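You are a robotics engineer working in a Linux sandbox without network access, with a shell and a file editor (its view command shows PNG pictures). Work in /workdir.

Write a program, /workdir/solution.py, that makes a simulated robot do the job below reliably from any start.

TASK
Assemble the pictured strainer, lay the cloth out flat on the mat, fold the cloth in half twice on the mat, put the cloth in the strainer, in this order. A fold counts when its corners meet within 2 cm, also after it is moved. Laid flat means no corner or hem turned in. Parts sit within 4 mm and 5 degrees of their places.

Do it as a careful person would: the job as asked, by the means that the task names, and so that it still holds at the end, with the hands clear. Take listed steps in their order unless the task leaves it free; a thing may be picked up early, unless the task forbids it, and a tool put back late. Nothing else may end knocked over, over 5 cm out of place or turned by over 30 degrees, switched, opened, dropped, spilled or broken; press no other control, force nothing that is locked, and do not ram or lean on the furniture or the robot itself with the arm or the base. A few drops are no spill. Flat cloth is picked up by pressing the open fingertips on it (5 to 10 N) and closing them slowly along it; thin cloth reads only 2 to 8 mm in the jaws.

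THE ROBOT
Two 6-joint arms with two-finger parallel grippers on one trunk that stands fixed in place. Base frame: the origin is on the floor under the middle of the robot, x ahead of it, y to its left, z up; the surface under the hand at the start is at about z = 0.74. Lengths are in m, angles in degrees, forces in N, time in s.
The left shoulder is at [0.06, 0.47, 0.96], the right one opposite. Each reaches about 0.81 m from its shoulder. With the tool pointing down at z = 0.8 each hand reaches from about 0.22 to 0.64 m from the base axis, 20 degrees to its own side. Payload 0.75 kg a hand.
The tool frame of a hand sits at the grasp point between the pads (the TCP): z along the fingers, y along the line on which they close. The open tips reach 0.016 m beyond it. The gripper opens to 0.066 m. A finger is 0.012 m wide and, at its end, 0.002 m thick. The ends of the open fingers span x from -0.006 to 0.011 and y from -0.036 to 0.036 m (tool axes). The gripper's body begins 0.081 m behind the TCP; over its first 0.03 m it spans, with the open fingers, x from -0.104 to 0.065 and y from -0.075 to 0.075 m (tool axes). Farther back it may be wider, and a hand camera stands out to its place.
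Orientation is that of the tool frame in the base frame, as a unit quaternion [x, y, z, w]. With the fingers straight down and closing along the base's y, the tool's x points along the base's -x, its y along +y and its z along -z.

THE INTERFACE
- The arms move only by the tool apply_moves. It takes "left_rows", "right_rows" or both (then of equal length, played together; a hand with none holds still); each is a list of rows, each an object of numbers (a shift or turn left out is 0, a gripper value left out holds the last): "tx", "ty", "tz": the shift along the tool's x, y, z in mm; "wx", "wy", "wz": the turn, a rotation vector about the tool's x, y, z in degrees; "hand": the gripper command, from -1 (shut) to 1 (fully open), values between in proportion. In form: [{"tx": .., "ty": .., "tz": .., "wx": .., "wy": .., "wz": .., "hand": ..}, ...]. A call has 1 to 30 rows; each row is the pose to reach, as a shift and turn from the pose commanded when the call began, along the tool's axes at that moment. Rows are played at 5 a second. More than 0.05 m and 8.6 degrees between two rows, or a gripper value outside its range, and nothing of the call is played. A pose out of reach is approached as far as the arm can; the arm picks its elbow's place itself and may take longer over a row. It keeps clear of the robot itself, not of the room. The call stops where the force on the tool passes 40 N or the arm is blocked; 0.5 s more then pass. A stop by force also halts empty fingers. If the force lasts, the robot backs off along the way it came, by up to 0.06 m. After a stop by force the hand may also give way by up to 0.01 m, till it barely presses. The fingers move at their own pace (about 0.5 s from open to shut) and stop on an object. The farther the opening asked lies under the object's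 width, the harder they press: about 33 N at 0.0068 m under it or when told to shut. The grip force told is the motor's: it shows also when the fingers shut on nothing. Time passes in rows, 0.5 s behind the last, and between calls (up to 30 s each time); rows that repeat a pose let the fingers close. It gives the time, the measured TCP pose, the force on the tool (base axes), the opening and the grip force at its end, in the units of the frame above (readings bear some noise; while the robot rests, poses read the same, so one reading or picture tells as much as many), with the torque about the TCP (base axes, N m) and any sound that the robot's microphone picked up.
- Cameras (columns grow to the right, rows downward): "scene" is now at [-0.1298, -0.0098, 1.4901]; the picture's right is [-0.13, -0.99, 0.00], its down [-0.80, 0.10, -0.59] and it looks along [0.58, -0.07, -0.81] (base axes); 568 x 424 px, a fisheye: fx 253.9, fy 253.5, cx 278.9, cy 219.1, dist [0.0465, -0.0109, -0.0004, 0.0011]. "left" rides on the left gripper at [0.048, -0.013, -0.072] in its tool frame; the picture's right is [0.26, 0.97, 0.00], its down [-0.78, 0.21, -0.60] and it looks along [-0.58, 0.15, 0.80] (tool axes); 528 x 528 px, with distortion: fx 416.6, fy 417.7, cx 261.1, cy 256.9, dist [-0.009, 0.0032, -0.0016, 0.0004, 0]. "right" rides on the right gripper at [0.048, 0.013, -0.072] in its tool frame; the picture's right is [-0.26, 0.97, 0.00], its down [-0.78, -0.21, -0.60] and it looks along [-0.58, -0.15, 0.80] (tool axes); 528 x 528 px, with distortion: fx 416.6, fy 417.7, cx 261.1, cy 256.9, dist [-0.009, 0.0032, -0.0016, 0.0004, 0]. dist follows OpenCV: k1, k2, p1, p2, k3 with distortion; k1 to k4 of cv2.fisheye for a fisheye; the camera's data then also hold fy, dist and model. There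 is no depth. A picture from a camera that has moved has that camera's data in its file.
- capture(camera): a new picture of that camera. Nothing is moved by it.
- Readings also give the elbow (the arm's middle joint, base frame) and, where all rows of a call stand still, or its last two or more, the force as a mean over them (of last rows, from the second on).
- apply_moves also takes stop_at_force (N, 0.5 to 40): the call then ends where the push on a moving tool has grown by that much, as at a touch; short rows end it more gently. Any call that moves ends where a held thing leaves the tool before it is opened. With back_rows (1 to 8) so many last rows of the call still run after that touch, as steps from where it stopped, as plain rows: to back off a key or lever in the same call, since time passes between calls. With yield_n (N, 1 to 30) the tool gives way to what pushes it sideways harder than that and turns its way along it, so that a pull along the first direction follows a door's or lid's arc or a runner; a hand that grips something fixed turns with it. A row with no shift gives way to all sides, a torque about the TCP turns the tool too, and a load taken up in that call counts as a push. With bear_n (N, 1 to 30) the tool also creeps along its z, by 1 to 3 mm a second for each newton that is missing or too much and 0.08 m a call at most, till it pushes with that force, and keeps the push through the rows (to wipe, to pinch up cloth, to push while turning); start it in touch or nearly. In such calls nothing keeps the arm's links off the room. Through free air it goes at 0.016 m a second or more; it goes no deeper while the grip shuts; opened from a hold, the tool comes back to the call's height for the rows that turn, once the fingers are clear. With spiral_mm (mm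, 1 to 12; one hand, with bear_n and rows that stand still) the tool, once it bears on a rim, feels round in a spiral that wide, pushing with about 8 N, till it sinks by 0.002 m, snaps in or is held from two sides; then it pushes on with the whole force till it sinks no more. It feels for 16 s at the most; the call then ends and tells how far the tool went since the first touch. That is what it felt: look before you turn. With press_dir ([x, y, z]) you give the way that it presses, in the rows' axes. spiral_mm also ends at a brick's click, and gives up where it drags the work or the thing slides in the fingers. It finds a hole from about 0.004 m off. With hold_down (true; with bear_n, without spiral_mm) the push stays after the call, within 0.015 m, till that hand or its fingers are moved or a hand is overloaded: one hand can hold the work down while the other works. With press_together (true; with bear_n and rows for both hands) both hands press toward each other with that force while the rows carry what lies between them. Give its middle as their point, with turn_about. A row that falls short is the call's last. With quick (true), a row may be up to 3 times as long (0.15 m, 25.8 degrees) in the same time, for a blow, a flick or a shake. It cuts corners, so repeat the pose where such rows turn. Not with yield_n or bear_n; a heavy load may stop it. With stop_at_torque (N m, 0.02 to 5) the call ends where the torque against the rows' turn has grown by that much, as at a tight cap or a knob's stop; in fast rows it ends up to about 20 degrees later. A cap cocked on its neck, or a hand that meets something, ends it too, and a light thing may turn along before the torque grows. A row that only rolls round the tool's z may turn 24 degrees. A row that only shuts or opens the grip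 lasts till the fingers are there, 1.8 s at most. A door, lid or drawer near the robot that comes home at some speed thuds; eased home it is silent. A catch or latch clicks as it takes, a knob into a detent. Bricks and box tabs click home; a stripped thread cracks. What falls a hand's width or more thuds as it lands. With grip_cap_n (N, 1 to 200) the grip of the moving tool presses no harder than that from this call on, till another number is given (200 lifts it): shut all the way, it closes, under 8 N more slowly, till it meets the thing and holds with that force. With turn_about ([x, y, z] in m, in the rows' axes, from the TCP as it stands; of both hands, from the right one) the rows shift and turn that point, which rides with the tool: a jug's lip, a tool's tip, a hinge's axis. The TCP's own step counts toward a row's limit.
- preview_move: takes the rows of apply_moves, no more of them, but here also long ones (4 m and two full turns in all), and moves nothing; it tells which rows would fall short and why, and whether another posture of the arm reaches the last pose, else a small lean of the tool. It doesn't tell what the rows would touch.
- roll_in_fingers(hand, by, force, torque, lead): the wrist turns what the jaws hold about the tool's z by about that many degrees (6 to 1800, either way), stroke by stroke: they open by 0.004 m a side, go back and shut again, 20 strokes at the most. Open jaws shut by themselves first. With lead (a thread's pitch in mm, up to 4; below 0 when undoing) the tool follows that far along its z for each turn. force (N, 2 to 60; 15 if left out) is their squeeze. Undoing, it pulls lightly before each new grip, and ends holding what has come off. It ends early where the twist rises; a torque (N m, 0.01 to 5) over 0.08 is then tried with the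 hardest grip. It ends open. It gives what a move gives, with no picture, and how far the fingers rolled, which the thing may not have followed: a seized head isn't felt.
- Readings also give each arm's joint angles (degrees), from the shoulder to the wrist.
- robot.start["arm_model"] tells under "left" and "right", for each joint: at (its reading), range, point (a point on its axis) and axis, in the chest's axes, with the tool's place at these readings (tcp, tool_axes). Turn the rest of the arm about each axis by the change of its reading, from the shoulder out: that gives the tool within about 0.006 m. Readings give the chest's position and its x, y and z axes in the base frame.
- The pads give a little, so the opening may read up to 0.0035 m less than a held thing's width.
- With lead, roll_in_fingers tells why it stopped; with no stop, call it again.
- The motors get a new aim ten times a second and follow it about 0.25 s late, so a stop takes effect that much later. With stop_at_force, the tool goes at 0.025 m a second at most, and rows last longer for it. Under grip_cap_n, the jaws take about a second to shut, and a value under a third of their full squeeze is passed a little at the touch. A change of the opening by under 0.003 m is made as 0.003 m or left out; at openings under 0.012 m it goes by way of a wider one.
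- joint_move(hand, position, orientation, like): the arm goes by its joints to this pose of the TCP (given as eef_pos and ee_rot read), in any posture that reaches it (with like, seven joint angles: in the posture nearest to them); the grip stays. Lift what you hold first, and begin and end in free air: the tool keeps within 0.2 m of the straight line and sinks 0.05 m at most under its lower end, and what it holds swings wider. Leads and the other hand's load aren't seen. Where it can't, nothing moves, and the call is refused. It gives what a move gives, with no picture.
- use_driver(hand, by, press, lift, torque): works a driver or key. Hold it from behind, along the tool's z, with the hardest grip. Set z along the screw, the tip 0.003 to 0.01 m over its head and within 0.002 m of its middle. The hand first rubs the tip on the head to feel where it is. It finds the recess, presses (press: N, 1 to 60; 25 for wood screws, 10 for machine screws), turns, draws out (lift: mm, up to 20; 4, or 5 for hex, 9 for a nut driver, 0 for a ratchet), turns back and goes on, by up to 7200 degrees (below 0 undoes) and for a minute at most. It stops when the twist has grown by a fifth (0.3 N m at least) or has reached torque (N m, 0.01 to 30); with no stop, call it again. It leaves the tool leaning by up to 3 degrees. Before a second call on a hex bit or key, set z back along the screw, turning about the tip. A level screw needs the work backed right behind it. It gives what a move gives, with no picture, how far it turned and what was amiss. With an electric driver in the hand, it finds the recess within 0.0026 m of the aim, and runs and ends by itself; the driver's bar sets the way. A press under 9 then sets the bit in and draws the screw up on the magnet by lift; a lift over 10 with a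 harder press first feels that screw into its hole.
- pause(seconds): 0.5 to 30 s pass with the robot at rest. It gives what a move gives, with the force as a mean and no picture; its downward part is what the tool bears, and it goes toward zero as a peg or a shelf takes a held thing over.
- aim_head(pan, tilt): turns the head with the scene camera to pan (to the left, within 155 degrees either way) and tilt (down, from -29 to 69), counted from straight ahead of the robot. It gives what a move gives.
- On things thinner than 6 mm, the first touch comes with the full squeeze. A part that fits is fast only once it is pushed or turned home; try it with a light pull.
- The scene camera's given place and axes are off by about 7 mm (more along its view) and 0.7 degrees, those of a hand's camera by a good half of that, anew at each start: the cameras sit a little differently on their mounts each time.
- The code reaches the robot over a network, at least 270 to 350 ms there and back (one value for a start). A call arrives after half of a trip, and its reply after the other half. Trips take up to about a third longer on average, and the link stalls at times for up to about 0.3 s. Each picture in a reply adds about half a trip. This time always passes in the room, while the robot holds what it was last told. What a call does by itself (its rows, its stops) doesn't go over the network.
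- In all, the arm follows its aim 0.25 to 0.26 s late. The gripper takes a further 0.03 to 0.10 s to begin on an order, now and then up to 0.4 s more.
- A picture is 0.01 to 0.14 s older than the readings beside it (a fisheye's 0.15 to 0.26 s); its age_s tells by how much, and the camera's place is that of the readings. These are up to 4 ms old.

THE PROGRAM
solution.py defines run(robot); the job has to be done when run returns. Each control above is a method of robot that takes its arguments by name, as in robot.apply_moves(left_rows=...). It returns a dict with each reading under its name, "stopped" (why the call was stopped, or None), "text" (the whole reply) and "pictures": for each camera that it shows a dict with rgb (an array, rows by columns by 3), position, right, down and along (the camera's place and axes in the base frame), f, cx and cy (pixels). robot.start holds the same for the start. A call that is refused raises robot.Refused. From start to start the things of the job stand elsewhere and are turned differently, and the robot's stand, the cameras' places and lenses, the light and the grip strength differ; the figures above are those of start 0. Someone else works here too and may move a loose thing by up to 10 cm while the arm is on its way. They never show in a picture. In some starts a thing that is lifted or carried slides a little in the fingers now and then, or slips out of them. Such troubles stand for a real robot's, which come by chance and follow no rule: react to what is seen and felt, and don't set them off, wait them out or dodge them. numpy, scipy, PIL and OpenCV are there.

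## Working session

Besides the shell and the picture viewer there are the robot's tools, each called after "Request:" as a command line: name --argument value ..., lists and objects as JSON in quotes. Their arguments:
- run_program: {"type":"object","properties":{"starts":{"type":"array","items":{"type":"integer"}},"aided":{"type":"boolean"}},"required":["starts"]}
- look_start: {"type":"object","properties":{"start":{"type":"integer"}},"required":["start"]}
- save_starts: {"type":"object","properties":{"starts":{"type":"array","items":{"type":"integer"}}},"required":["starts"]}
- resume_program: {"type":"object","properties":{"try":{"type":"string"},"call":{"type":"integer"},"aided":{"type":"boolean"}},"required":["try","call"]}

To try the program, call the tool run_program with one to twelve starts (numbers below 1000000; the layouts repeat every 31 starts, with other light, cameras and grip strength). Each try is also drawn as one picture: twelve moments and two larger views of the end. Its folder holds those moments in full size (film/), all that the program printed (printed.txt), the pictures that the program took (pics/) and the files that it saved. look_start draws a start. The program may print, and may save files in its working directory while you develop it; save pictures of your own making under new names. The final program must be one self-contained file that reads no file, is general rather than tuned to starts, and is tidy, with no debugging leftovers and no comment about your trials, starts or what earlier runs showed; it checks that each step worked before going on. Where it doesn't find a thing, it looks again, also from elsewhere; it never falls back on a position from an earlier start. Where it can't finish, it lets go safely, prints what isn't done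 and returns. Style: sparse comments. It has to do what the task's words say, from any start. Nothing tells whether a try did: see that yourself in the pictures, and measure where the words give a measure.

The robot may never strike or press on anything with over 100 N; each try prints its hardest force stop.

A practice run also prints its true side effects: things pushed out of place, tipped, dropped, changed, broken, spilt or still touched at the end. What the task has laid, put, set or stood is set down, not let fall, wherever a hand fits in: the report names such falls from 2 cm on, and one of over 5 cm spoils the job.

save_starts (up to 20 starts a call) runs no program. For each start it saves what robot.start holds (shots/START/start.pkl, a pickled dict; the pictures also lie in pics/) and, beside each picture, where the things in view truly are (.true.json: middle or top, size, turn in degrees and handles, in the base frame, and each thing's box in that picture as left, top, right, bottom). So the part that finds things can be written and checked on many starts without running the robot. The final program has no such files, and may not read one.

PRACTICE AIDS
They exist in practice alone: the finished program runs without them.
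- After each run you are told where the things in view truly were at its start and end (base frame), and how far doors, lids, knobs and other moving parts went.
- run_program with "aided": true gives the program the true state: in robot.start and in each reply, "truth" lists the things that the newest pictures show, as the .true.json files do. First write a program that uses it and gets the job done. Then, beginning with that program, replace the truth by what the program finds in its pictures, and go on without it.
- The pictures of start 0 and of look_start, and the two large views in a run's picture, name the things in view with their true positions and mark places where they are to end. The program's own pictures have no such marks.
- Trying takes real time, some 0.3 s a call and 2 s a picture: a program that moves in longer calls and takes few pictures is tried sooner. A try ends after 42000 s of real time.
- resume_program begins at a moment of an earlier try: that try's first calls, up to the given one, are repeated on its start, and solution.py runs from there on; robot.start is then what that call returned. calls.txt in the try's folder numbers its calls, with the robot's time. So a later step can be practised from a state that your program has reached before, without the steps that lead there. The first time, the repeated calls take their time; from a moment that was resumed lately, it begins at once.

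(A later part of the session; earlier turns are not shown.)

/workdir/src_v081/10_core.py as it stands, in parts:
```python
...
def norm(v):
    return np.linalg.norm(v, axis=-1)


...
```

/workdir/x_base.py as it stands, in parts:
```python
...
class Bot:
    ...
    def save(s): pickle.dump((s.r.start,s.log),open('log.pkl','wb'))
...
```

Request:
run_program --starts '[28,29,500,501,502,503,504,505,506,507,508,509]'

```text
start 28: the program ran to its end; ended at 3406 s after 1712 calls; force stops 0; side effects: none; picture: runs/081_start28/film.png
truly, at the start (base frame, m): bearer rail middle [0.568, -0.297, 0.757], turned -90.0 degrees; bearer rail middle [0.612, -0.292, 0.757], turned -86.0 degrees; bearer rail middle [0.67, -0.245, 0.757], turned -91.0 degrees; strainer middle [0.367, 0.369, 0.758], turned -9.0 degrees; cloth middle [0.602, 0.299, 0.76], its own corners [[0.668, 0.375, 0.741], [0.656, 0.271, 0.741], [0.551, 0.241, 0.742], [0.586, 0.377, 0.764]], 22% lying open; mat top [0.453, 0.05, 0.744], turned 90.0 degrees; strain sieve top [0.367, 0.369, 0.751], turned -9.0 degrees
truly, at the end (base frame, m): bearer rail middle [0.323, -0.274, 0.791], turned -90.0 degrees; bearer rail middle [0.398, -0.275, 0.791], turned -90.0 degrees; bearer rail middle [0.473, -0.274, 0.791], turned -90.0 degrees; strainer middle [0.399, -0.274, 0.809], turned -90.0 degrees; cloth middle [0.396, -0.269, 0.807], its own corners [[0.336, -0.335, 0.815], [0.332, -0.334, 0.805], [0.328, -0.331, 0.806], [0.334, -0.34, 0.805]], 25% lying open; mat top [0.453, 0.05, 0.744], turned 90.0 degrees; strain sieve top [0.399, -0.274, 0.802], turned -90.0 degrees; stoneware dish middle [0.398, -0.275, 0.765], turned -90.0 degrees

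start 29: the program ran to its end; ended at 3544 s after 1639 calls; force stops 0; side effects: none; picture: runs/081_start29/film.png
truly, at the start (base frame, m): bearer rail middle [0.55, -0.269, 0.757], turned -90.0 degrees; bearer rail middle [0.595, -0.277, 0.757], turned -89.0 degrees; bearer rail middle [0.655, -0.243, 0.757], turned -100.0 degrees; strainer middle [0.391, 0.41, 0.758], turned -92.0 degrees; cloth middle [0.588, 0.347, 0.76], its own corners [[0.636, 0.436, 0.741], [0.618, 0.337, 0.741], [0.571, 0.253, 0.754], [0.588, 0.42, 0.744]], 24% lying open; mat top [0.453, 0.05, 0.744], turned 90.0 degrees; strain sieve top [0.391, 0.41, 0.751], turned -92.0 degrees; stoneware dish middle [0.398, -0.275, 0.765], turned -90.0 degrees
truly, at the end (base frame, m): bearer rail middle [0.323, -0.274, 0.791], turned -90.0 degrees; bearer rail middle [0.473, -0.274, 0.791], turned 90.0 degrees; bearer rail middle [0.398, -0.274, 0.791], turned -90.0 degrees; strainer middle [0.399, -0.274, 0.809], turned -90.0 degrees; cloth middle [0.422, -0.005, 0.759], its own corners [[0.405, -0.031, 0.757], [0.358, 0.066, 0.745], [0.363, -0.017, 0.768], [0.381, -0.091, 0.745]], 27% lying open; mat top [0.453, 0.05, 0.744], turned 90.0 degrees; strain sieve top [0.399, -0.274, 0.802], turned -90.0 degrees; stoneware dish middle [0.398, -0.275, 0.765], turned -90.0 degrees
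Stopped because the cloth could not be laid flat. Not done: lay the cloth flat, fold the cloth twice, put the cloth in the strainer.

start 500: the program ran to its end; ended at 927 s after 494 calls; force stops 0; side effects: none; picture: runs/081_start500/film.png
truly, at the start (base frame, m): bearer rail middle [0.548, -0.298, 0.757], turned -89.0 degrees; bearer rail middle [0.6, -0.284, 0.757], turned -87.0 degrees; bearer rail middle [0.706, -0.346, 0.757], turned -76.0 degrees; strainer middle [0.381, 0.453, 0.758], turned 7.0 degrees; cloth middle [0.604, 0.359, 0.758], its own corners [[0.682, 0.434, 0.741], [0.678, 0.333, 0.741], [0.567, 0.299, 0.741], [0.618, 0.408, 0.765]], 28% lying open; mat top [0.453, 0.05, 0.744], turned 90.0 degrees; strain sieve top [0.381, 0.453, 0.751], turned 7.0 degrees; stoneware dish middle [0.398, -0.275, 0.765], turned -90.0 degrees
truly, at the end (base frame, m): bearer rail middle [0.323, -0.274, 0.791], turned -90.0 degrees; bearer rail middle [0.398, -0.275, 0.791], turned -90.0 degrees; bearer rail middle [0.472, -0.275, 0.791], turned -90.0 degrees; strainer middle [0.398, -0.274, 0.809], turned -90.0 degrees; cloth middle [0.388, -0.274, 0.809], its own corners [[0.318, -0.33, 0.808], [0.318, -0.333, 0.805], [0.313, -0.329, 0.805], [0.321, -0.317, 0.803]], 25% lying open; mat top [0.453, 0.05, 0.744], turned 90.0 degrees; strain sieve top [0.398, -0.274, 0.802], turned -90.0 degrees; stoneware dish middle [0.398, -0.275, 0.765], turned -90.0 degrees

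start 501: the program ran to its end; ended at 2167 s after 1134 calls; force stops 0; side effects: none; picture: runs/081_start501/film.png
truly, at the start (base frame, m): bearer rail middle [0.554, -0.361, 0.757], turned -89.0 degrees; bearer rail middle [0.635, -0.387, 0.757], turned -93.0 degrees; bearer rail middle [0.71, -0.41, 0.757], turned 96.0 degrees; strainer middle [0.372, 0.295, 0.758], turned -94.0 degrees; cloth middle [0.617, 0.239, 0.763], its own corners [[0.661, 0.328, 0.741], [0.643, 0.229, 0.741], [0.601, 0.123, 0.746], [0.646, 0.312, 0.765]], 22% lying open; mat top [0.453, -0.05, 0.744], turned 90.0 degrees; strain sieve top [0.372, 0.295, 0.751], turned -94.0 degrees; stoneware dish middle [0.398, -0.375, 0.765], turned -90.0 degrees
truly, at the end (base frame, m): bearer rail middle [0.323, -0.374, 0.791], turned -90.0 degrees; bearer rail middle [0.398, -0.375, 0.791], turned -90.0 degrees; bearer rail middle [0.472, -0.375, 0.791], turned 90.0 degrees; strainer middle [0.398, -0.375, 0.809], turned -90.0 degrees; cloth middle [0.394, -0.374, 0.808], its own corners [[0.325, -0.435, 0.804], [0.323, -0.428, 0.81], [0.324, -0.431, 0.807], [0.324, -0.434, 0.805]], 26% lying open; mat top [0.453, -0.05, 0.744], turned 90.0 degrees; strain sieve top [0.398, -0.375, 0.802], turned -90.0 degrees; stoneware dish middle [0.398, -0.375, 0.765], turned -90.0 degrees

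start 502: the program ran to its end; ended at 1334 s after 690 calls; force stops 0; side effects: none; picture: runs/081_start502/film.png
truly, at the start (base frame, m): bearer rail middle [0.552, -0.373, 0.757], turned -87.0 degrees; bearer rail middle [0.603, -0.385, 0.757], turned -89.0 degrees; bearer rail middle [0.682, -0.332, 0.757], turned -92.0 degrees; strainer middle [0.375, 0.322, 0.758], turned 84.0 degrees; cloth middle [0.613, 0.262, 0.758], its own corners [[0.685, 0.328, 0.741], [0.648, 0.24, 0.741], [0.573, 0.196, 0.749], [0.603, 0.34, 0.757]], 23% lying open; mat top [0.453, -0.05, 0.744], turned 90.0 degrees; strain sieve top [0.375, 0.322, 0.751], turned 84.0 degrees
truly, at the end (base frame, m): bearer rail middle [0.323, -0.376, 0.791], turned -90.0 degrees; bearer rail middle [0.399, -0.375, 0.791], turned -90.0 degrees; bearer rail middle [0.474, -0.375, 0.791], turned -90.0 degrees; strainer middle [0.4, -0.377, 0.809], turned 90.0 degrees; cloth middle [0.396, -0.378, 0.807], its own corners [[0.319, -0.432, 0.803], [0.336, -0.438, 0.805], [0.331, -0.44, 0.803], [0.324, -0.434, 0.813]], 26% lying open; mat top [0.453, -0.05, 0.744], turned 90.0 degrees; strain sieve top [0.4, -0.377, 0.802], turned -90.0 degrees; stoneware dish middle [0.398, -0.375, 0.765], turned -90.0 degrees

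start 503: the program ran to its end; ended at 1161 s after 626 calls; force stops 0; side effects: none; picture: runs/081_start503/film.png
truly, at the start (base frame, m): bearer rail middle [0.558, -0.435, 0.757], turned -92.0 degrees; bearer rail middle [0.603, -0.37, 0.757], turned -90.0 degrees; bearer rail middle [0.653, -0.29, 0.757], turned -98.0 degrees; strainer middle [0.385, 0.282, 0.758], turned -84.0 degrees; cloth middle [0.596, 0.263, 0.756], its own corners [[0.646, 0.353, 0.741], [0.627, 0.245, 0.741], [0.562, 0.154, 0.741], [0.618, 0.323, 0.742]], 25% lying open; mat top [0.453, -0.05, 0.744], turned 90.0 degrees; strain sieve top [0.385, 0.282, 0.751], turned -84.0 degrees; stoneware dish middle [0.398, -0.375, 0.765], turned -90.0 degrees
truly, at the end (base frame, m): bearer rail middle [0.324, -0.374, 0.791], turned -90.0 degrees; bearer rail middle [0.399, -0.375, 0.791], turned -90.0 degrees; bearer rail middle [0.474, -0.374, 0.791], turned -90.0 degrees; strainer middle [0.399, -0.374, 0.809], turned -90.0 degrees; cloth middle [0.395, -0.373, 0.808], its own corners [[0.322, -0.43, 0.805], [0.331, -0.431, 0.812], [0.323, -0.428, 0.807], [0.324, -0.43, 0.807]], 26% lying open; mat top [0.453, -0.05, 0.744], turned 90.0 degrees; strain sieve top [0.399, -0.374, 0.802], turned -90.0 degrees; stoneware dish middle [0.398, -0.375, 0.765], turned -90.0 degrees

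start 504: the program ran to its end; ended at 2224 s after 1111 calls; force stops 0; side effects: none; picture: runs/081_start504/film.png
truly, at the start (base frame, m): bearer rail middle [0.551, -0.399, 0.757], turned -88.0 degrees; bearer rail middle [0.601, -0.373, 0.757], turned -92.0 degrees; bearer rail middle [0.677, -0.373, 0.757], turned -80.0 degrees; strainer middle [0.38, 0.254, 0.758], turned -94.0 degrees; cloth middle [0.566, 0.271, 0.756], its own corners [[0.646, 0.341, 0.741], [0.645, 0.252, 0.747], [0.518, 0.186, 0.741], [0.494, 0.319, 0.783]], 31% lying open; mat top [0.453, -0.05, 0.744], turned 90.0 degrees; strain sieve top [0.38, 0.254, 0.751], turned -94.0 degrees
truly, at the end (base frame, m): bearer rail middle [0.324, -0.376, 0.791], turned -90.0 degrees; bearer rail middle [0.399, -0.375, 0.791], turned -90.0 degrees; bearer rail middle [0.473, -0.374, 0.791], turned -90.0 degrees; strainer middle [0.398, -0.375, 0.809], turned -90.0 degrees; cloth middle [0.394, -0.37, 0.809], its own corners [[0.33, -0.435, 0.809], [0.317, -0.423, 0.807], [0.318, -0.427, 0.806], [0.329, -0.428, 0.814]], 25% lying open; mat top [0.453, -0.05, 0.744], turned 90.0 degrees; strain sieve top [0.398, -0.375, 0.802], turned -90.0 degrees; stoneware dish middle [0.398, -0.375, 0.765], turned -90.0 degrees

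start 505: the program ran to its end; ended at 5350 s after 2599 calls; force stops 0; side effects: none; picture: runs/081_start505/film.png
truly, at the start (base frame, m): bearer rail middle [0.545, -0.376, 0.757], turned -92.0 degrees; bearer rail middle [0.601, -0.354, 0.757], turned -83.0 degrees; bearer rail middle [0.679, -0.311, 0.757], turned 91.0 degrees; strainer middle [0.392, 0.32, 0.758], turned -93.0 degrees; cloth middle [0.601, 0.298, 0.757], its own corners [[0.647, 0.389, 0.741], [0.63, 0.29, 0.741], [0.591, 0.186, 0.766], [0.613, 0.357, 0.742]], 27% lying open; mat top [0.453, 0.0, 0.744], turned 90.0 degrees; strain sieve top [0.392, 0.32, 0.751], turned -93.0 degrees; stoneware dish middle [0.398, -0.325, 0.765], turned -90.0 degrees
truly, at the end (base frame, m): bearer rail middle [0.324, -0.325, 0.791], turned -90.0 degrees; bearer rail middle [0.399, -0.325, 0.791], turned -90.0 degrees; bearer rail middle [0.474, -0.326, 0.791], turned 90.0 degrees; strainer middle [0.4, -0.325, 0.809], turned -90.0 degrees; cloth middle [0.397, -0.331, 0.811], its own corners [[0.323, -0.386, 0.804], [0.324, -0.379, 0.809], [0.319, -0.376, 0.809], [0.321, -0.371, 0.81]], 24% lying open; mat top [0.453, 0.0, 0.744], turned 90.0 degrees; strain sieve top [0.4, -0.325, 0.802], turned -90.0 degrees; stoneware dish middle [0.398, -0.325, 0.765], turned -90.0 degrees

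start 506: the program ran to its end; ended at 985 s after 517 calls; force stops 0; side effects: none; picture: runs/081_start506/film.png
truly, at the start (base frame, m): bearer rail middle [0.553, -0.378, 0.757], turned -89.0 degrees; bearer rail middle [0.627, -0.403, 0.757], turned -81.0 degrees; bearer rail middle [0.718, -0.411, 0.757], turned 87.0 degrees; strainer middle [0.389, 0.314, 0.758], turned 0.0 degrees; cloth middle [0.626, 0.264, 0.758], its own corners [[0.681, 0.347, 0.741], [0.648, 0.247, 0.741], [0.588, 0.171, 0.761], [0.64, 0.342, 0.743]], 25% lying open; mat top [0.453, -0.05, 0.744], turned 90.0 degrees; strain sieve top [0.389, 0.314, 0.751], turned 0.0 degrees; stoneware dish middle [0.398, -0.375, 0.765], turned -90.0 degrees
truly, at the end (base frame, m): bearer rail middle [0.324, -0.374, 0.791], turned -90.0 degrees; bearer rail middle [0.398, -0.375, 0.791], turned -90.0 degrees; bearer rail middle [0.473, -0.376, 0.791], turned 90.0 degrees; strainer middle [0.399, -0.374, 0.809], turned -90.0 degrees; cloth middle [0.393, -0.382, 0.809], its own corners [[0.318, -0.429, 0.809], [0.321, -0.433, 0.808], [0.32, -0.435, 0.806], [0.322, -0.439, 0.806]], 25% lying open; mat top [0.453, -0.05, 0.744], turned 90.0 degrees; strain sieve top [0.399, -0.374, 0.802], turned -90.0 degrees; stoneware dish middle [0.398, -0.375, 0.765], turned -90.0 degrees

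start 507: the program ran to its end; ended at 1740 s after 894 calls; force stops 0; side effects: none; picture: runs/081_start507/film.png
truly, at the start (base frame, m): bearer rail middle [0.549, -0.354, 0.757], turned 88.0 degrees; bearer rail middle [0.602, -0.261, 0.757], turned -95.0 degrees; bearer rail middle [0.673, -0.314, 0.757], turned -93.0 degrees; strainer middle [0.38, 0.384, 0.758], turned -85.0 degrees; cloth middle [0.591, 0.354, 0.762], its own corners [[0.643, 0.438, 0.741], [0.62, 0.342, 0.741], [0.57, 0.251, 0.743], [0.612, 0.408, 0.742]], 23% lying open; mat top [0.453, 0.05, 0.744], turned 90.0 degrees; strain sieve top [0.38, 0.384, 0.751], turned -85.0 degrees; stoneware dish middle [0.398, -0.275, 0.765], turned -90.0 degrees
truly, at the end (base frame, m): bearer rail middle [0.322, -0.274, 0.791], turned 90.0 degrees; bearer rail middle [0.398, -0.274, 0.791], turned -90.0 degrees; bearer rail middle [0.472, -0.274, 0.791], turned 90.0 degrees; strainer middle [0.394, -0.274, 0.815], turned -90.0 degrees; cloth middle [0.365, -0.284, 0.814], its own corners [[0.293, -0.334, 0.826], [0.302, -0.337, 0.81], [0.298, -0.335, 0.812], [0.295, -0.319, 0.801]], 25% lying open; mat top [0.453, 0.05, 0.744], turned 90.0 degrees; strain sieve top [0.395, -0.274, 0.808], turned -90.0 degrees; stoneware dish middle [0.398, -0.275, 0.765], turned -90.0 degrees

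start 508: the program ran to its end; ended at 1550 s after 832 calls; force stops 0; side effects: none; picture: runs/081_start508/film.png
truly, at the start (base frame, m): bearer rail middle [0.56, -0.265, 0.757], turned -93.0 degrees; bearer rail middle [0.609, -0.264, 0.757], turned -89.0 degrees; bearer rail middle [0.651, -0.279, 0.757], turned -91.0 degrees; strainer middle [0.383, 0.339, 0.758], turned -87.0 degrees; cloth middle [0.575, 0.386, 0.759], its own corners [[0.629, 0.476, 0.741], [0.616, 0.379, 0.741], [0.563, 0.301, 0.741], [0.611, 0.422, 0.762]], 26% lying open; mat top [0.453, 0.05, 0.744], turned 90.0 degrees; strain sieve top [0.383, 0.339, 0.751], turned -87.0 degrees
truly, at the end (base frame, m): bearer rail middle [0.323, -0.274, 0.791], turned -90.0 degrees; bearer rail middle [0.398, -0.274, 0.791], turned -90.0 degrees; bearer rail middle [0.473, -0.275, 0.791], turned -90.0 degrees; strainer middle [0.398, -0.275, 0.809], turned -90.0 degrees; cloth middle [0.399, -0.28, 0.81], its own corners [[0.32, -0.329, 0.806], [0.325, -0.328, 0.805], [0.327, -0.334, 0.805], [0.323, -0.325, 0.811]], 24% lying open; mat top [0.453, 0.05, 0.744], turned 90.0 degrees; strain sieve top [0.398, -0.275, 0.802], turned -90.0 degrees; stoneware dish middle [0.398, -0.275, 0.765], turned -90.0 degrees

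start 509: the program ran to its end; ended at 981 s after 505 calls; force stops 0; side effects: none; picture: runs/081_start509/film.png
truly, at the start (base frame, m): bearer rail middle [0.658, -0.268, 0.757], turned -90.0 degrees; bearer rail middle [0.562, -0.332, 0.757], turned -94.0 degrees; bearer rail middle [0.731, -0.298, 0.757], turned -85.0 degrees; strainer middle [0.388, 0.343, 0.758], turned -87.0 degrees; cloth middle [0.601, 0.319, 0.76], its own corners [[0.666, 0.402, 0.741], [0.634, 0.314, 0.741], [0.578, 0.258, 0.741], [0.609, 0.376, 0.766]], 25% lying open; mat top [0.453, 0.05, 0.744], turned 90.0 degrees; strain sieve top [0.388, 0.343, 0.751], turned -87.0 degrees
truly, at the end (base frame, m): bearer rail middle [0.398, -0.275, 0.791], turned -90.0 degrees; bearer rail middle [0.323, -0.273, 0.791], turned -90.0 degrees; bearer rail middle [0.473, -0.276, 0.791], turned -90.0 degrees; strainer middle [0.398, -0.274, 0.809], turned -90.0 degrees; cloth middle [0.397, -0.281, 0.809], its own corners [[0.316, -0.328, 0.806], [0.322, -0.33, 0.808], [0.319, -0.325, 0.804], [0.319, -0.324, 0.806]], 26% lying open; mat top [0.453, 0.05, 0.744], turned 90.0 degrees; strain sieve top [0.398, -0.274, 0.802], turned -90.0 degrees; stoneware dish middle [0.398, -0.275, 0.765], turned -90.0 degrees
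```

```bash
cd /workdir && python3 - <<'E'
import numpy as np, itertools
C={28:[[0.336,-0.335,0.815],[0.332,-0.334,0.805],[0.328,-0.331,0.806],[0.334,-0.34,0.805]],
500:[[0.318,-0.33,0.808],[0.318,-0.333,0.805],[0.313,-0.329,0.805],[0.321,-0.317,0.803]],
501:[[0.325,-0.435,0.804],[0.323,-0.428,0.81],[0.324,-0.431,0.807],[0.324,-0.434,0.805]],
502:[[0.319,-0.432,0.803],[0.336,-0.438,0.805],[0.331,-0.44,0.803],[0.324,-0.434,0.813]],
503:[[0.322,-0.43,0.805],[0.331,-0.431,0.812],[0.323,-0.428,0.807],[0.324,-0.43,0.807]],
504:[[0.33,-0.435,0.809],[0.317,-0.423,0.807],[0.318,-0.427,0.806],[0.329,-0.428,0.814]],
505:[[0.323,-0.386,0.804],[0.324,-0.379,0.809],[0.319,-0.376,0.809],[0.321,-0.371,0.81]],
506:[[0.318,-0.429,0.809],[0.321,-0.433,0.808],[0.32,-0.435,0.806],[0.322,-0.439,0.806]],
507:[[0.293,-0.334,0.826],[0.302,-0.337,0.81],[0.298,-0.335,0.812],[0.295,-0.319,0.801]],
508:[[0.32,-0.329,0.806],[0.325,-0.328,0.805],[0.327,-0.334,0.805],[0.323,-0.325,0.811]],
509:[[0.316,-0.328,0.806],[0.322,-0.33,0.808],[0.319,-0.325,0.804],[0.319,-0.324,0.806]]}
for k,c in C.items():
    c=np.array(c); print(k, round(1000*max(np.linalg.norm(a-b) for a,b in itertools.combinations(c,2)),1))
E
for s in 28 29 500 501 502 503 504 505 506 507 508 509; do echo "== $s: $(cat runs/081_start$s/printed.txt | tail -2)"; done; ls runs/081_start507 runs/081_start507/film; head -c 600 runs/081_start507/calls.txt; ls runs/081_start507/pics | wc -l
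```

```text
28 12.7
500 16.4
501 9.4
502 18.1
503 11.4
504 17.8
505 16.3
506 11.2
507 29.2
508 11.5
509 7.1
== 28: 
== 29: Stopped because the cloth could not be laid flat. Not done: lay the cloth flat, fold the cloth twice, put the cloth in the strainer.
== 500: 
== 501: 
== 502: 
== 503: 
== 504: 
== 505: 
== 506: 
== 507: 
== 508: 
== 509: 
runs/081_start507:
calls.txt
film
film.png
pics
printed.txt
solution.py

runs/081_start507/film:
00_0s.png
01_51s.png
02_105s.png
03_162s.png
04_243s.png
05_387s.png
06_622s.png
07_778s.png
08_962s.png
09_1182s.png
10_1461s.png
11_1740s.png
1 0.9 s joint_move
2 1.9 s joint_move
3 5.3 s apply_moves
4 6.9 s aim_head
5 7.2 s capture
6 10.4 s apply_moves
7 10.7 s capture
8 13.3 s apply_moves
9 13.6 s capture
10 17.3 s apply_moves
11 17.6 s capture
12 20.2 s apply_moves
13 20.5 s capture
14 24.9 s apply_moves
15 25.2 s capture
16 30.9 s apply_moves
17 31.1 s capture
18 34.3 s apply_moves
19 34.6 s capture
20 37.0 s apply_moves
21 37.2 s capture
22 40.6 s apply_moves
23 44.6 s apply_moves
24 44.9 s capture
25 47.4 s apply_moves
26 47.7 s capture
27 51.4 s apply_moves
28 51.7 s capture
29 54.3 s apply_moves
30 54.5 s capture
31 58.7 s a242
```

View /workdir/runs/081_start507/film.png

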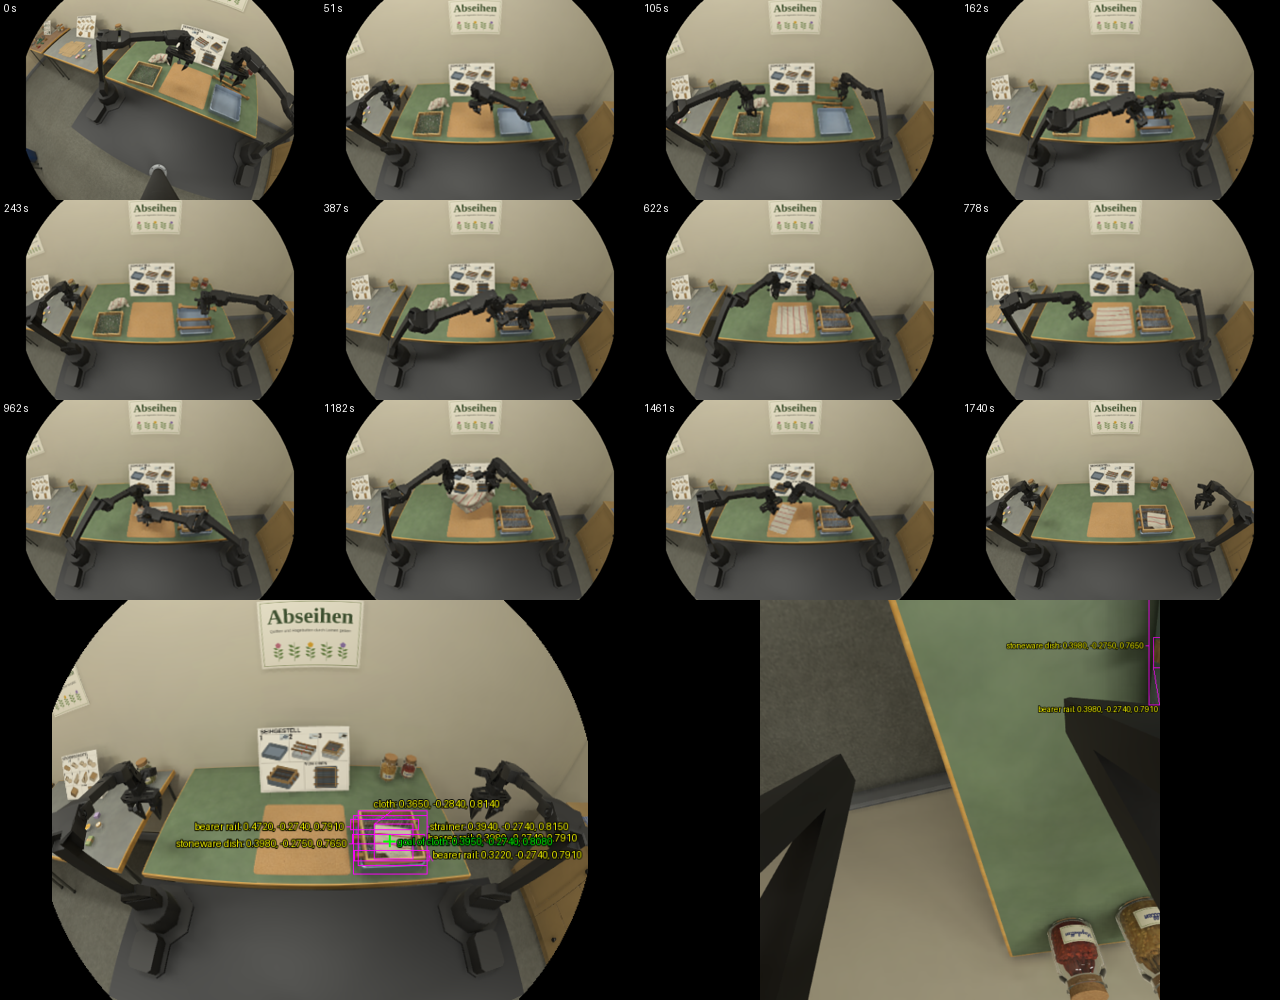

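View /workdir/runs/081_start29/film.png

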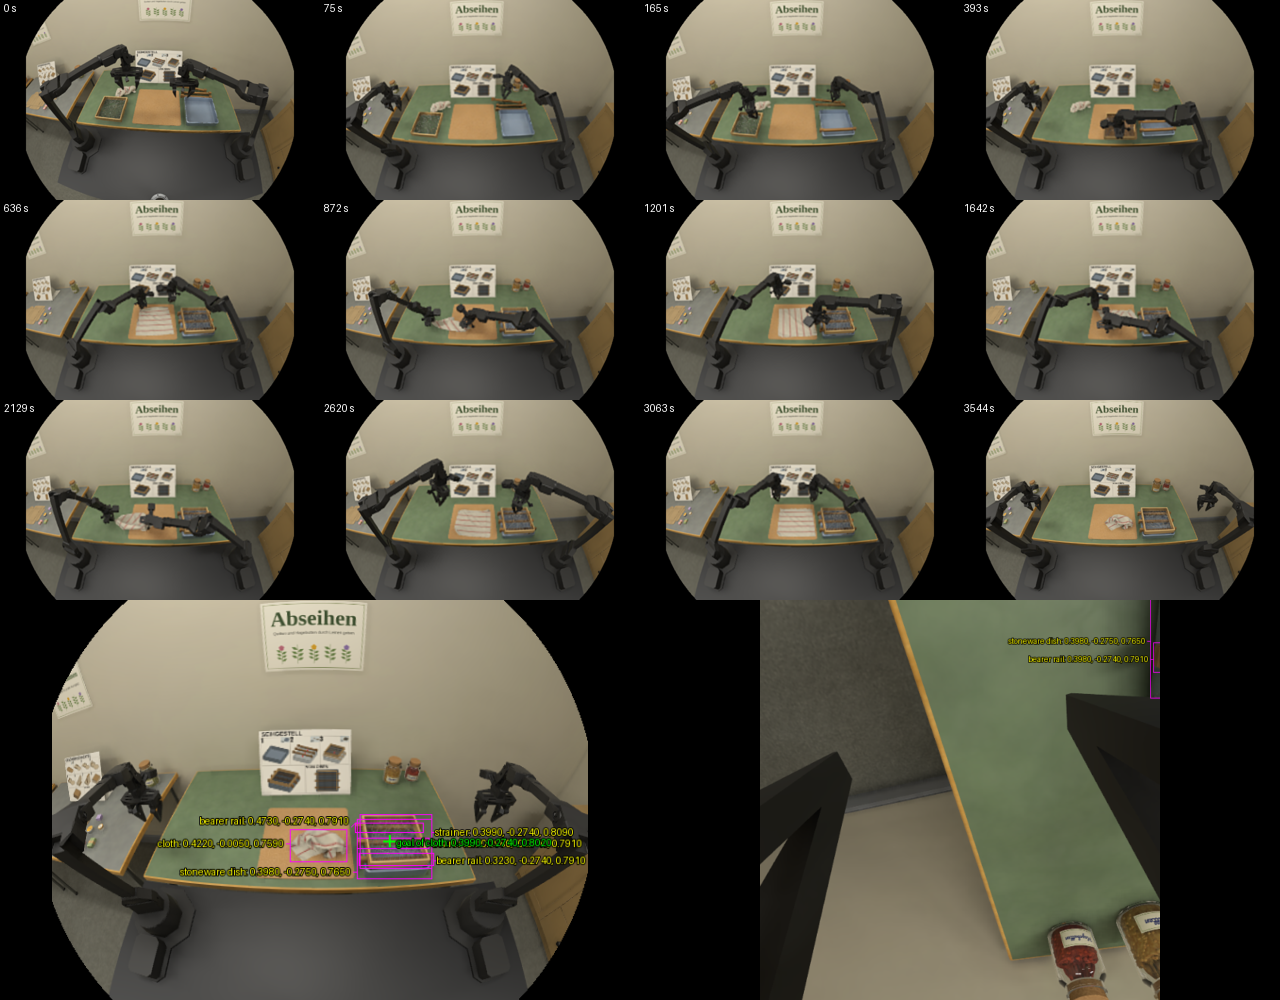

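```bash
cd /workdir && ls runs/081_start507/pics | grep png | tail -20 | tr '\n' ' '; echo; tail -42 runs/081_start507/calls.txt | tr '\n' ';'; python3 - <<'E'
import glob
from PIL import Image, ImageDraw
fs=sorted(glob.glob('/workdir/runs/081_start507/pics/*.png'))[-12:]
W=Image.new('RGB',(1600,1200))
for i,f in enumerate(fs):
    im=Image.open(f).convert('RGB'); im.thumbnail((400,400)); ImageDraw.Draw(im).text((4,4),f.split('/')[-1],fill=(255,0,0))
    W.paste(im,(i%4*400,i//4*400))
W.save('/tmp/m507.png')
E
echo; cat src/90_main.py | grep -v "# DBG"
```

```text
806_right.png 809_left.png 813_left.png 832_left.png 835_right.png 844_left.png 845_right.png 857_left.png 859_left.png 880_left.png 882_left.png 884_right.png 902_left.png 904_left.png 920_left.png 937_right.png 939_right.png 952_right.png 954_right.png 957_right.png 
853 1654.8 s apply_moves;854 1655.8 s apply_moves;855 1657.3 s apply_moves;856 1659.5 s apply_moves;857 1659.8 s capture;858 1661.8 s apply_moves;859 1667.4 s apply_moves;860 1672.6 s apply_moves;861 1676.8 s apply_moves;862 1678.8 s apply_moves;863 1680.2 s apply_moves;864 1681.4 s apply_moves;865 1683.0 s apply_moves;866 1686.7 s apply_moves;867 1689.9 s apply_moves;868 1691.5 s pause;869 1696.7 s apply_moves;870 1697.7 s apply_moves;871 1699.5 s apply_moves;872 1701.9 s apply_moves;873 1705.4 s apply_moves;874 1705.7 s capture;875 1707.5 s apply_moves;876 1707.7 s capture;877 1714.2 s apply_moves;878 1715.8 s apply_moves;879 1717.0 s apply_moves;880 1719.4 s apply_moves;881 1720.3 s apply_moves;882 1721.3 s apply_moves;883 1722.7 s apply_moves;884 1723.9 s apply_moves;885 1725.7 s apply_moves;886 1727.7 s apply_moves;887 1731.4 s apply_moves;888 1731.7 s capture;889 1733.5 s apply_moves;890 1733.7 s capture;891 1736.3 s apply_moves;892 1737.3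 s apply_moves;893 1737.6 s capture;894 1740.2 s apply_moves;


# ---------------------------------------------------------------- the job

STEPS = ['assemble the strainer', 'lay the cloth flat', 'fold the cloth twice', 'put the cloth in the strainer']


def do_laundry(work, done):
    """A cloth that does not come out neatly is laid flat again; after some tries the limits are eased."""
    work.last_seen = work.find()
    for ease in (0, 0.0005, 0.001, 0.003, 0.02):
        del done[1:]
        sight = work.spread(work.last_seen, work.loose)
        done.append(STEPS[1])
        work.attempt(work.find_strainer)
        sight = work.fold_twice(sight, ease)
        if sight and is_folded(sight, 2, ease):
            done.append(STEPS[2])
            work.attempt(work.find_strainer)
            if work.stow(sight, ease) and work.lies_in_sieve(min(ease, 0.003)):
                return done.append(STEPS[3])
    raise Failed('the cloth did not come out neatly')


def run(robot):
    rig, done = Rig(robot), []
    try:
        mat = calibrate(rig)
        sieve = assemble(rig, mat)
        done.append(STEPS[0])
        do_laundry(Laundry(rig, mat, sieve), done)
    except rig.troubles as trouble:
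        print(f'Stopped because {trouble}. Not done: {", ".join(STEPS[len(done):])}.')
    with contextlib.suppress(*rig.troubles):
        rig.park()
```

```bash
cd /workdir && grep -n "^def \|^class \|    def " src/78_fold.py; sed -n '/def hand_over/,$p' src/78_fold.py | grep -v "# DBG" | head -220
```

```text
25:def landing(end, way, length, drag):
32:def arc(first, last):
36:def sideways(arm, point, roll, lean, pitch, skew):
42:def finger_at(arm, tip, width, lean, skew):
48:def open_hand_gap(T, other):
53:def edge_offset(view, point, way, limit):
61:def is_folded(sight, times, ease):
73:def inner_edge(light, plain):
86:def corner_spread(view, quad):
99:class Laundry(Spreading):
100:    def __init__(self, rig, mat, sieve):
110:    def see(self, place, radius):
119:    def find_strainer(self):
130:    def corners_meet(self, arm, quad, corner, yaw, limit):
145:    def sliding_route(self, arm, spot, place, swing, yaw):
160:    def slide(self, origin, shift, swing, offsets=np.zeros((1, 3))):
171:    def scoop_route(self, quad, inset, overlap, radius=np.inf):
187:    def squeeze(self, route, marks):
192:    def back_out(self, route):
198:    def scoop(self, route, push, least):
222:    def rolling_route(self, arm, start, points, rolls, leans, skews):
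239:    def unclamp(self, arm, route):
253:    def fold_once(self, sight, strip):
278:    def strip_errors(self, quad):
283:    def turn_strip(self, sight):
294:    def tauten(self, quad, corner):
301:    def corner_route(self, start, skew, end, along):
316:    def pinch_fold(self, view, expected, skew, more):
344:    def turn_over(self, routes, edges):
370:    def fold_again(self, sight, least):
383:    def pat(self, sight, corner, depth=0.018, height=0.013):
388:    def parted_corners(self, quad, limit):
393:    def fold_twice(self, sight, ease):
426:    def ways_into_sieve(self, start, skew, inset):
447:    def hand_over(self, taken, least):
468:    def lift_into_sieve(self, sight, least):
485:    def stow(self, sight, ease):
504:    def lies_in_sieve(self, ease):
    def hand_over(self, taken, least):
        rig, (left, right) = self.rig, self.rig.arms
        rig.go({right: backed(taken, 0.06)})
        rig.settle(rig.arms, 0.002, 1, 2)
        for deeper, thinner in ((0, 0), (0.006, 0.0006)):
            if rig.move(right, backed(taken, -deeper), step=0.012) and rig.grip([right], 0) and right.width > least - thinner:
                break
            rig.grip([right], FULL_OPEN)
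        else:
            rig.move(right, backed(taken, 0.06))
            rig.park(right)
            return False
        rig.holding = [right]
        rig.grip([left], 0.03)
        rig.move(left, shifted(left.tool(left.goal), [0, 0.04, 0.04]), step=0.015)
        rig.park(left)
        return True

    def lift_into_sieve(self, sight, least):
        """Clamp the cloth by its stack of free corners, pass it to the right hand, and lay it into the sieve."""
        rig, inset = self.rig, 0.046
        clamp, skew, push = self.scoop_route(sight.quad(), inset, 0.016)
        up, down = self.ways_into_sieve(clamp[-1], skew, inset)
        if not self.scoop(clamp, push, least):
            return False
        rig.park(rig.right)
        if not (rig.move(rig.left, *up, step=0.018) and self.hand_over(down[0], least) and rig.move(rig.right, *down[1:5], step=0.018)):
            return False
        rig.rest(0.8)
        if not (self.has_cloth() and rig.move(rig.right, *down[5:-4], step=0.016) and self.has_cloth()):
            return False
        self.unclamp(rig.right, down[-4:])
        return True

    def stow(self, sight, ease):
        """Bring the folded cloth to the mat's left edge, free corners first, and lift it into the sieve. True if it was let go there."""
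        tolerance = 0.8
        for rounds in range(8):
            quad = sight.quad()
            middle, self.loose = quad.mean(0), min(quad, key=lambda p: norm(p - self.loose))
            if not is_folded(sight, 2, max(ease, 0.003) if rounds else ease):
                return False
            shift, swing = at(self.packet_place - middle, 0), wrap(135 - heading(self.loose - middle))
            if max(norm(shift) / 0.013, abs(swing) / 7) < tolerance:
                if self.attempt(self.lift_into_sieve, sight, FOUR_LAYERS - ease / 20):
                    return True
                tolerance = 0.6
            elif self.attempt(self.slide, middle, shift, swing):
                self.loose, middle, tolerance = self.packet_place + spin(swing) @ (self.loose - middle), self.packet_place, tolerance + 0.2
            sight = self.see(middle, 0.12)
        return False

    def lies_in_sieve(self, ease):
        """Pat the free corners down, and see that the cloth is inside the walls with these corners together."""
        sight = self.see(self.sieve[:3, 3], 0.12)
        if square_distance(self.sieve, sight.outline).max() < 0.108:
            self.attempt(self.pat, sight, 1)
            self.attempt(self.pat, sight, 1, 0.009, 0.011)
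            sight = self.see(self.sieve[:3, 3], 0.12)
        quad = sight.quad()
        self.loose = quad[1]
        if square_distance(self.sieve, sight.outline).max() > 0.108 or not 0.19 < sight.area < 0.34:
            return False
        return self.attempt(self.corners_meet, self.rig.right, quad, 1, 15, 0.0185 + ease)
```

View /tmp/m507.png

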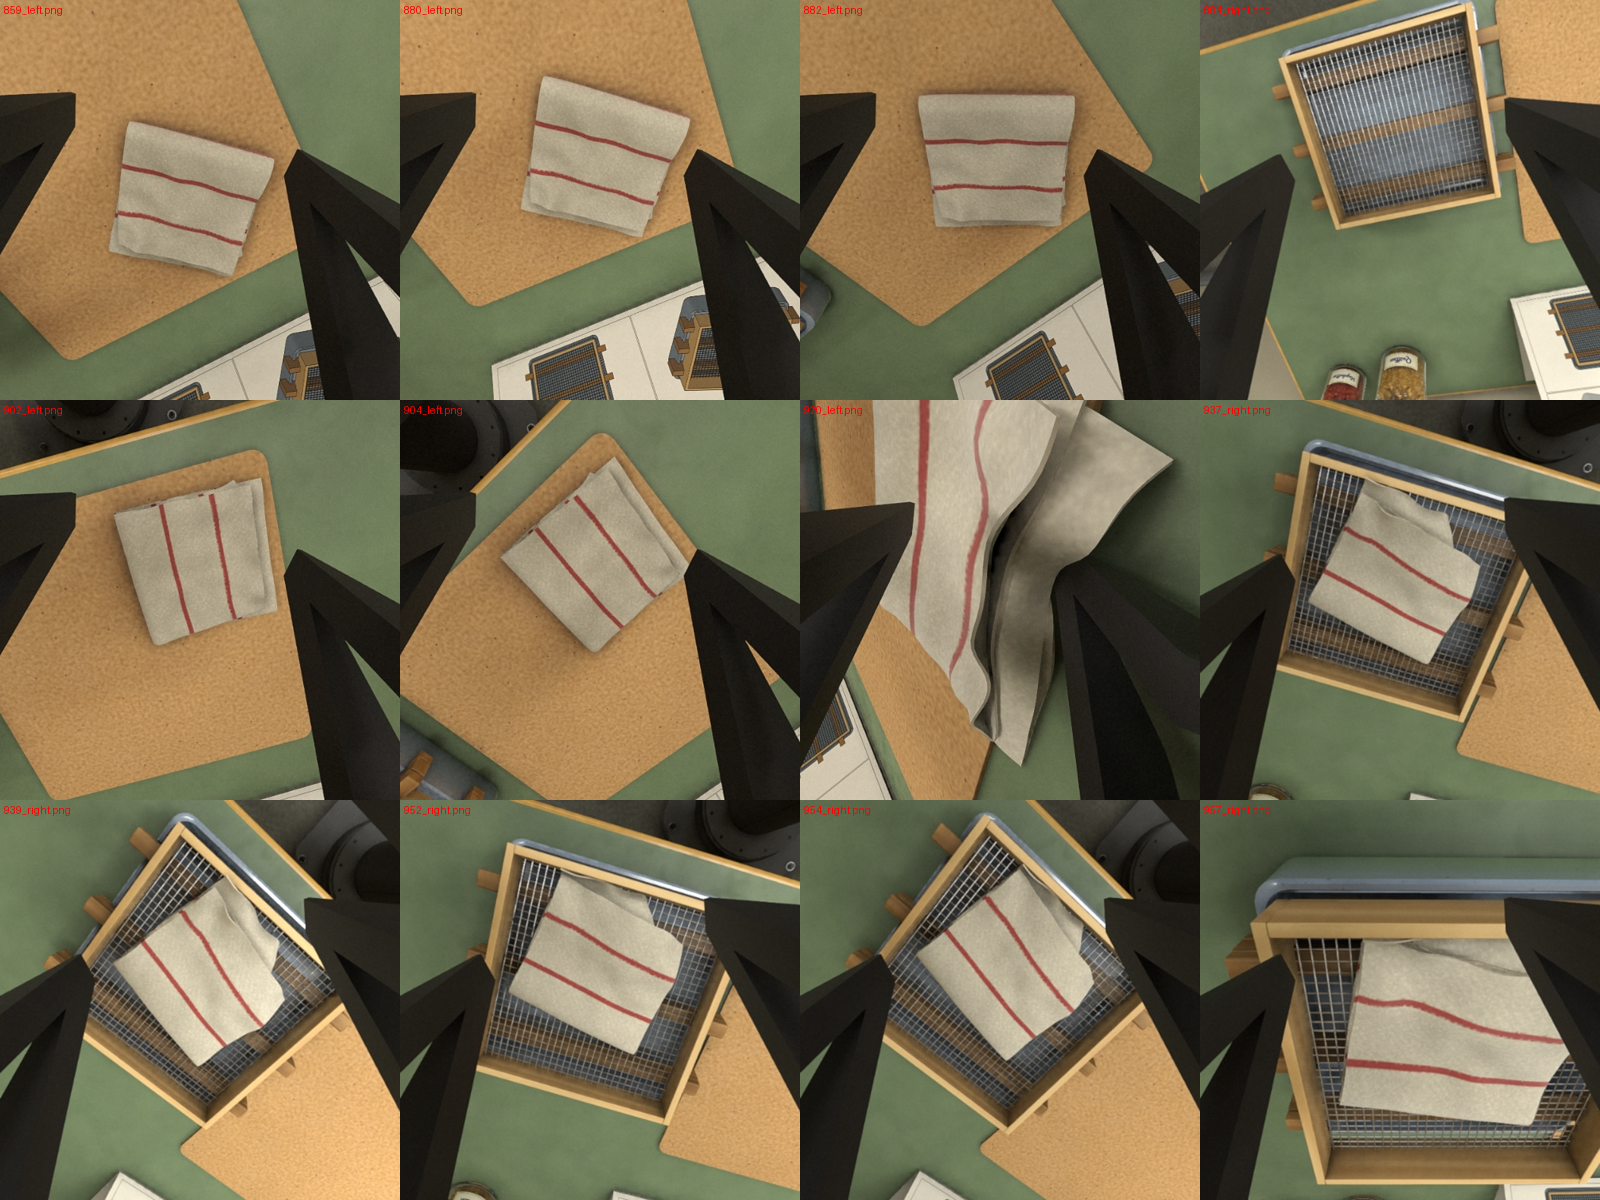

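```bash
cd /workdir && python3 - <<'E'
import glob,re
from PIL import Image, ImageDraw
S=[500,501,502,503,504,505,506,508,509,28]
W=Image.new('RGB',(1750,1400))
for i,s in enumerate(S):
    fs=sorted(glob.glob(f'runs/081_start{s}/pics/*.png'),key=lambda f:int(re.findall(r'(\d+)_\w+\.png',f)[0]))
    print(s,len(fs),fs[-1].split('/')[-1], sum('scene' in f for f in fs))
    for j,f in enumerate((fs[-3],fs[-1])):
        im=Image.open(f).convert('RGB'); im.thumbnail((350,350)); ImageDraw.Draw(im).text((4,4),f'{s} '+f.split('/')[-1],fill=(255,0,0))
        W.paste(im,(i%5*350,(i//5*2+j)*350))
W.save('/tmp/ends.png')
E
sed -n 99,143p src/78_fold.py | grep -v "# DBG"; sed -n 393,424p src/78_fold.py | grep -v "# DBG"; sed -n '/def spread/,$p' src/75_spread.py | grep -v "# DBG"
```

```text
500 89 546_right.png 4
501 150 1202_right.png 4
502 111 748_right.png 4
503 112 681_right.png 5
504 162 1180_right.png 4
505 338 2678_right.png 14
506 94 569_right.png 4
508 137 895_right.png 4
509 93 557_right.png 4
28 246 1789_right.png 4
class Laundry(Spreading):
    def __init__(self, rig, mat, sieve):
        super().__init__(rig, mat, sieve)
        # The strip's open near corner lies by the mat's left edge, and its far end in both arms' reach.
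        self.strip_heading = -9 - 140 * self.middle[1]
        self.strip_place = self.middle + [-0.008, MAT_HALF - 0.012 - (spin(self.strip_heading) @ [INSET - HALF_SIDE, HALF_SIDE / 2, 0])[1], 0]
        self.packet_place = self.middle + [-0.085, MAT_HALF - 0.085, 0]
        # Where the free corners of the folded cloth were left.
        self.loose = None
        self.last_seen = None

    def see(self, place, radius):
        """A sight of the folded cloth. If it looks out of shape on the mat, it is looked at from farther off as well."""
        sights = [self.find(place, radius)]
        if place[2] < MAT_TOP + 0.02 and not any(is_folded(sights[0], times, 0) for times in (1, 2)):
            sights.append(self.find(sights[0].middle, radius + 0.04))
        self.last_seen = min(sights, key=lambda sight: sight.rectangle(0.5)[2])
        return self.last_seen

    def find_strainer(self):
        rig, known = self.rig, self.sieve
        for lean in (-18, 0):
            views = rig.look_at(rig.right, known[:3, 3] + UP * 0.036, 0, lean, 0.38, -0.2)
            seen = find_sieve(views, known[:3, 3], known[2, 3]) if views else None
            if seen is not None:
                self.note_strainer(pose(seen[:3, 3], spin(wrap(heading(seen[:, 0]) - heading(known[:, 0]), 90)) @ known[:3, :3]))
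                return True
        return False

    def corners_meet(self, arm, quad, corner, yaw, limit):
        """Whether a close look shows the layers together at that corner of the quad."""
        rig, target = self.rig, quad[corner] + unit(quad.mean(0) - quad[corner]) * 0.021 + UP * 0.004
        lift = UP * max(0, SAFE_HEIGHT - 0.064 - target[2])
        above = rig.vantage(arm, target + lift, yaw, 0, 0.16, -0.2)
        if above is None:
            return True
        rig.go({arm: above})
        rig.move(arm, shifted(above, -lift), step=0.02)
        spread = corner_spread(rig.look(arm), np.roll(quad, 1 - corner, 0))
        return spread < limit

    # ------------------------------------------------------------ sliding and clamping
    def fold_twice(self, sight, ease):
        """Returns the sight of the folded cloth, or None if it has to be laid flat again."""
        strip = self.place - AWAY * 0.03
        done = self.attempt(self.fold_once, sight, strip)
        sight = self.see(strip, 0.17 if done else 0.19)
        self.loose, tolerance, stroked = sight.quad()[3] if done else None, 0.8, False
        for rounds in range(9):
            if not is_folded(sight, 1, max(ease, 0.003) if rounds else ease):
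                break
            shift, swing = self.strip_errors(sight.quad())
            if max(abs(shift[0]) / 0.015, abs(shift[1] - 0.002 * swing) / 0.009, abs(swing) / 5) > tolerance:
                self.attempt(self.turn_strip, sight)
                sight, tolerance = self.see(self.strip_place, 0.17), tolerance + 0.2
            elif parted := self.parted_corners(sight.quad(), 0.027 + ease if stroked else 0):
                if stroked:
                    break
                for corner in parted:
                    self.attempt(self.tauten, sight.quad(), corner)
                sight, stroked = self.see(self.strip_place, 0.17), True
            else:
                done, tolerance = self.attempt(self.fold_again, sight, TWO_LAYERS - ease / 20), 0.6
                sight = self.see(sight.middle + toward(self.strip_heading) * 0.068 + [0, 0.02, 0], 0.12) if done else self.see(sight.middle, 0.17)
            self.loose = sight.quad()[3]
        if sight.area > 0.36:
            return None
        for corner in (2, 3):
            self.attempt(self.pat, sight, corner)
        return self.see(sight.middle, 0.12)

    # ------------------------------------------------------------ stowing
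    def spread(self, sight, loose=None):
        """Lay the cloth flat on the mat, and return the sight of it. A folded cloth is first taken by the corner nearest to loose."""
        pair_tries = fruitless = truings = 0
        self.turnings = 0
        for rounds in range(32):
            if (self.turnings or rounds > 15) and is_square(sight, 0.99, 0.25, 0.019):
                sight, ease, truings = self.true_up(sight), min(truings, 3) / 3, truings + 1
                if is_square(sight, 1.02 - 0.025 * ease, 0.262 - 0.006 * ease, 0.012 + 0.002 * ease, 0.0075 + 0.002 * ease) and self.on_mat(sight):
                    return sight
            pairs = [pair for pair in sight.pairs() if pair[0] < (9 if sight.area > 0.7 else 7)][:3]
            patience = np.interp(sight.area, [0.69, 0.7, 0.95, 1], [2, 8, 8, 16])
            if loose is None and pairs and sight.area > 0.33 and abs(sight.middle[1]) < 0.25 and pair_tries < patience:
                done = self.attempt(self.lay_by_corners, sight, pairs, HEM_GRIPS[pair_tries // 2 % 2])
                pair_tries += 1 if done else 2
            else:
                skip = fruitless % max(1, min(3, len(sight.corners)))
                corners = sight.corners[skip:] + sight.corners[:skip] if loose is None else sorted(sight.corners, key=lambda c: norm(c.place - loose))[:1]
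                done = self.attempt(self.open_out, corners, loose is not None)
                pair_tries, fruitless, loose, self.turnings = 0, fruitless + 1, None, 0
            sight = self.find(self.place if done else sight.middle)
            fruitless *= sight.area < 0.62
        raise Failed('the cloth could not be laid flat')
```

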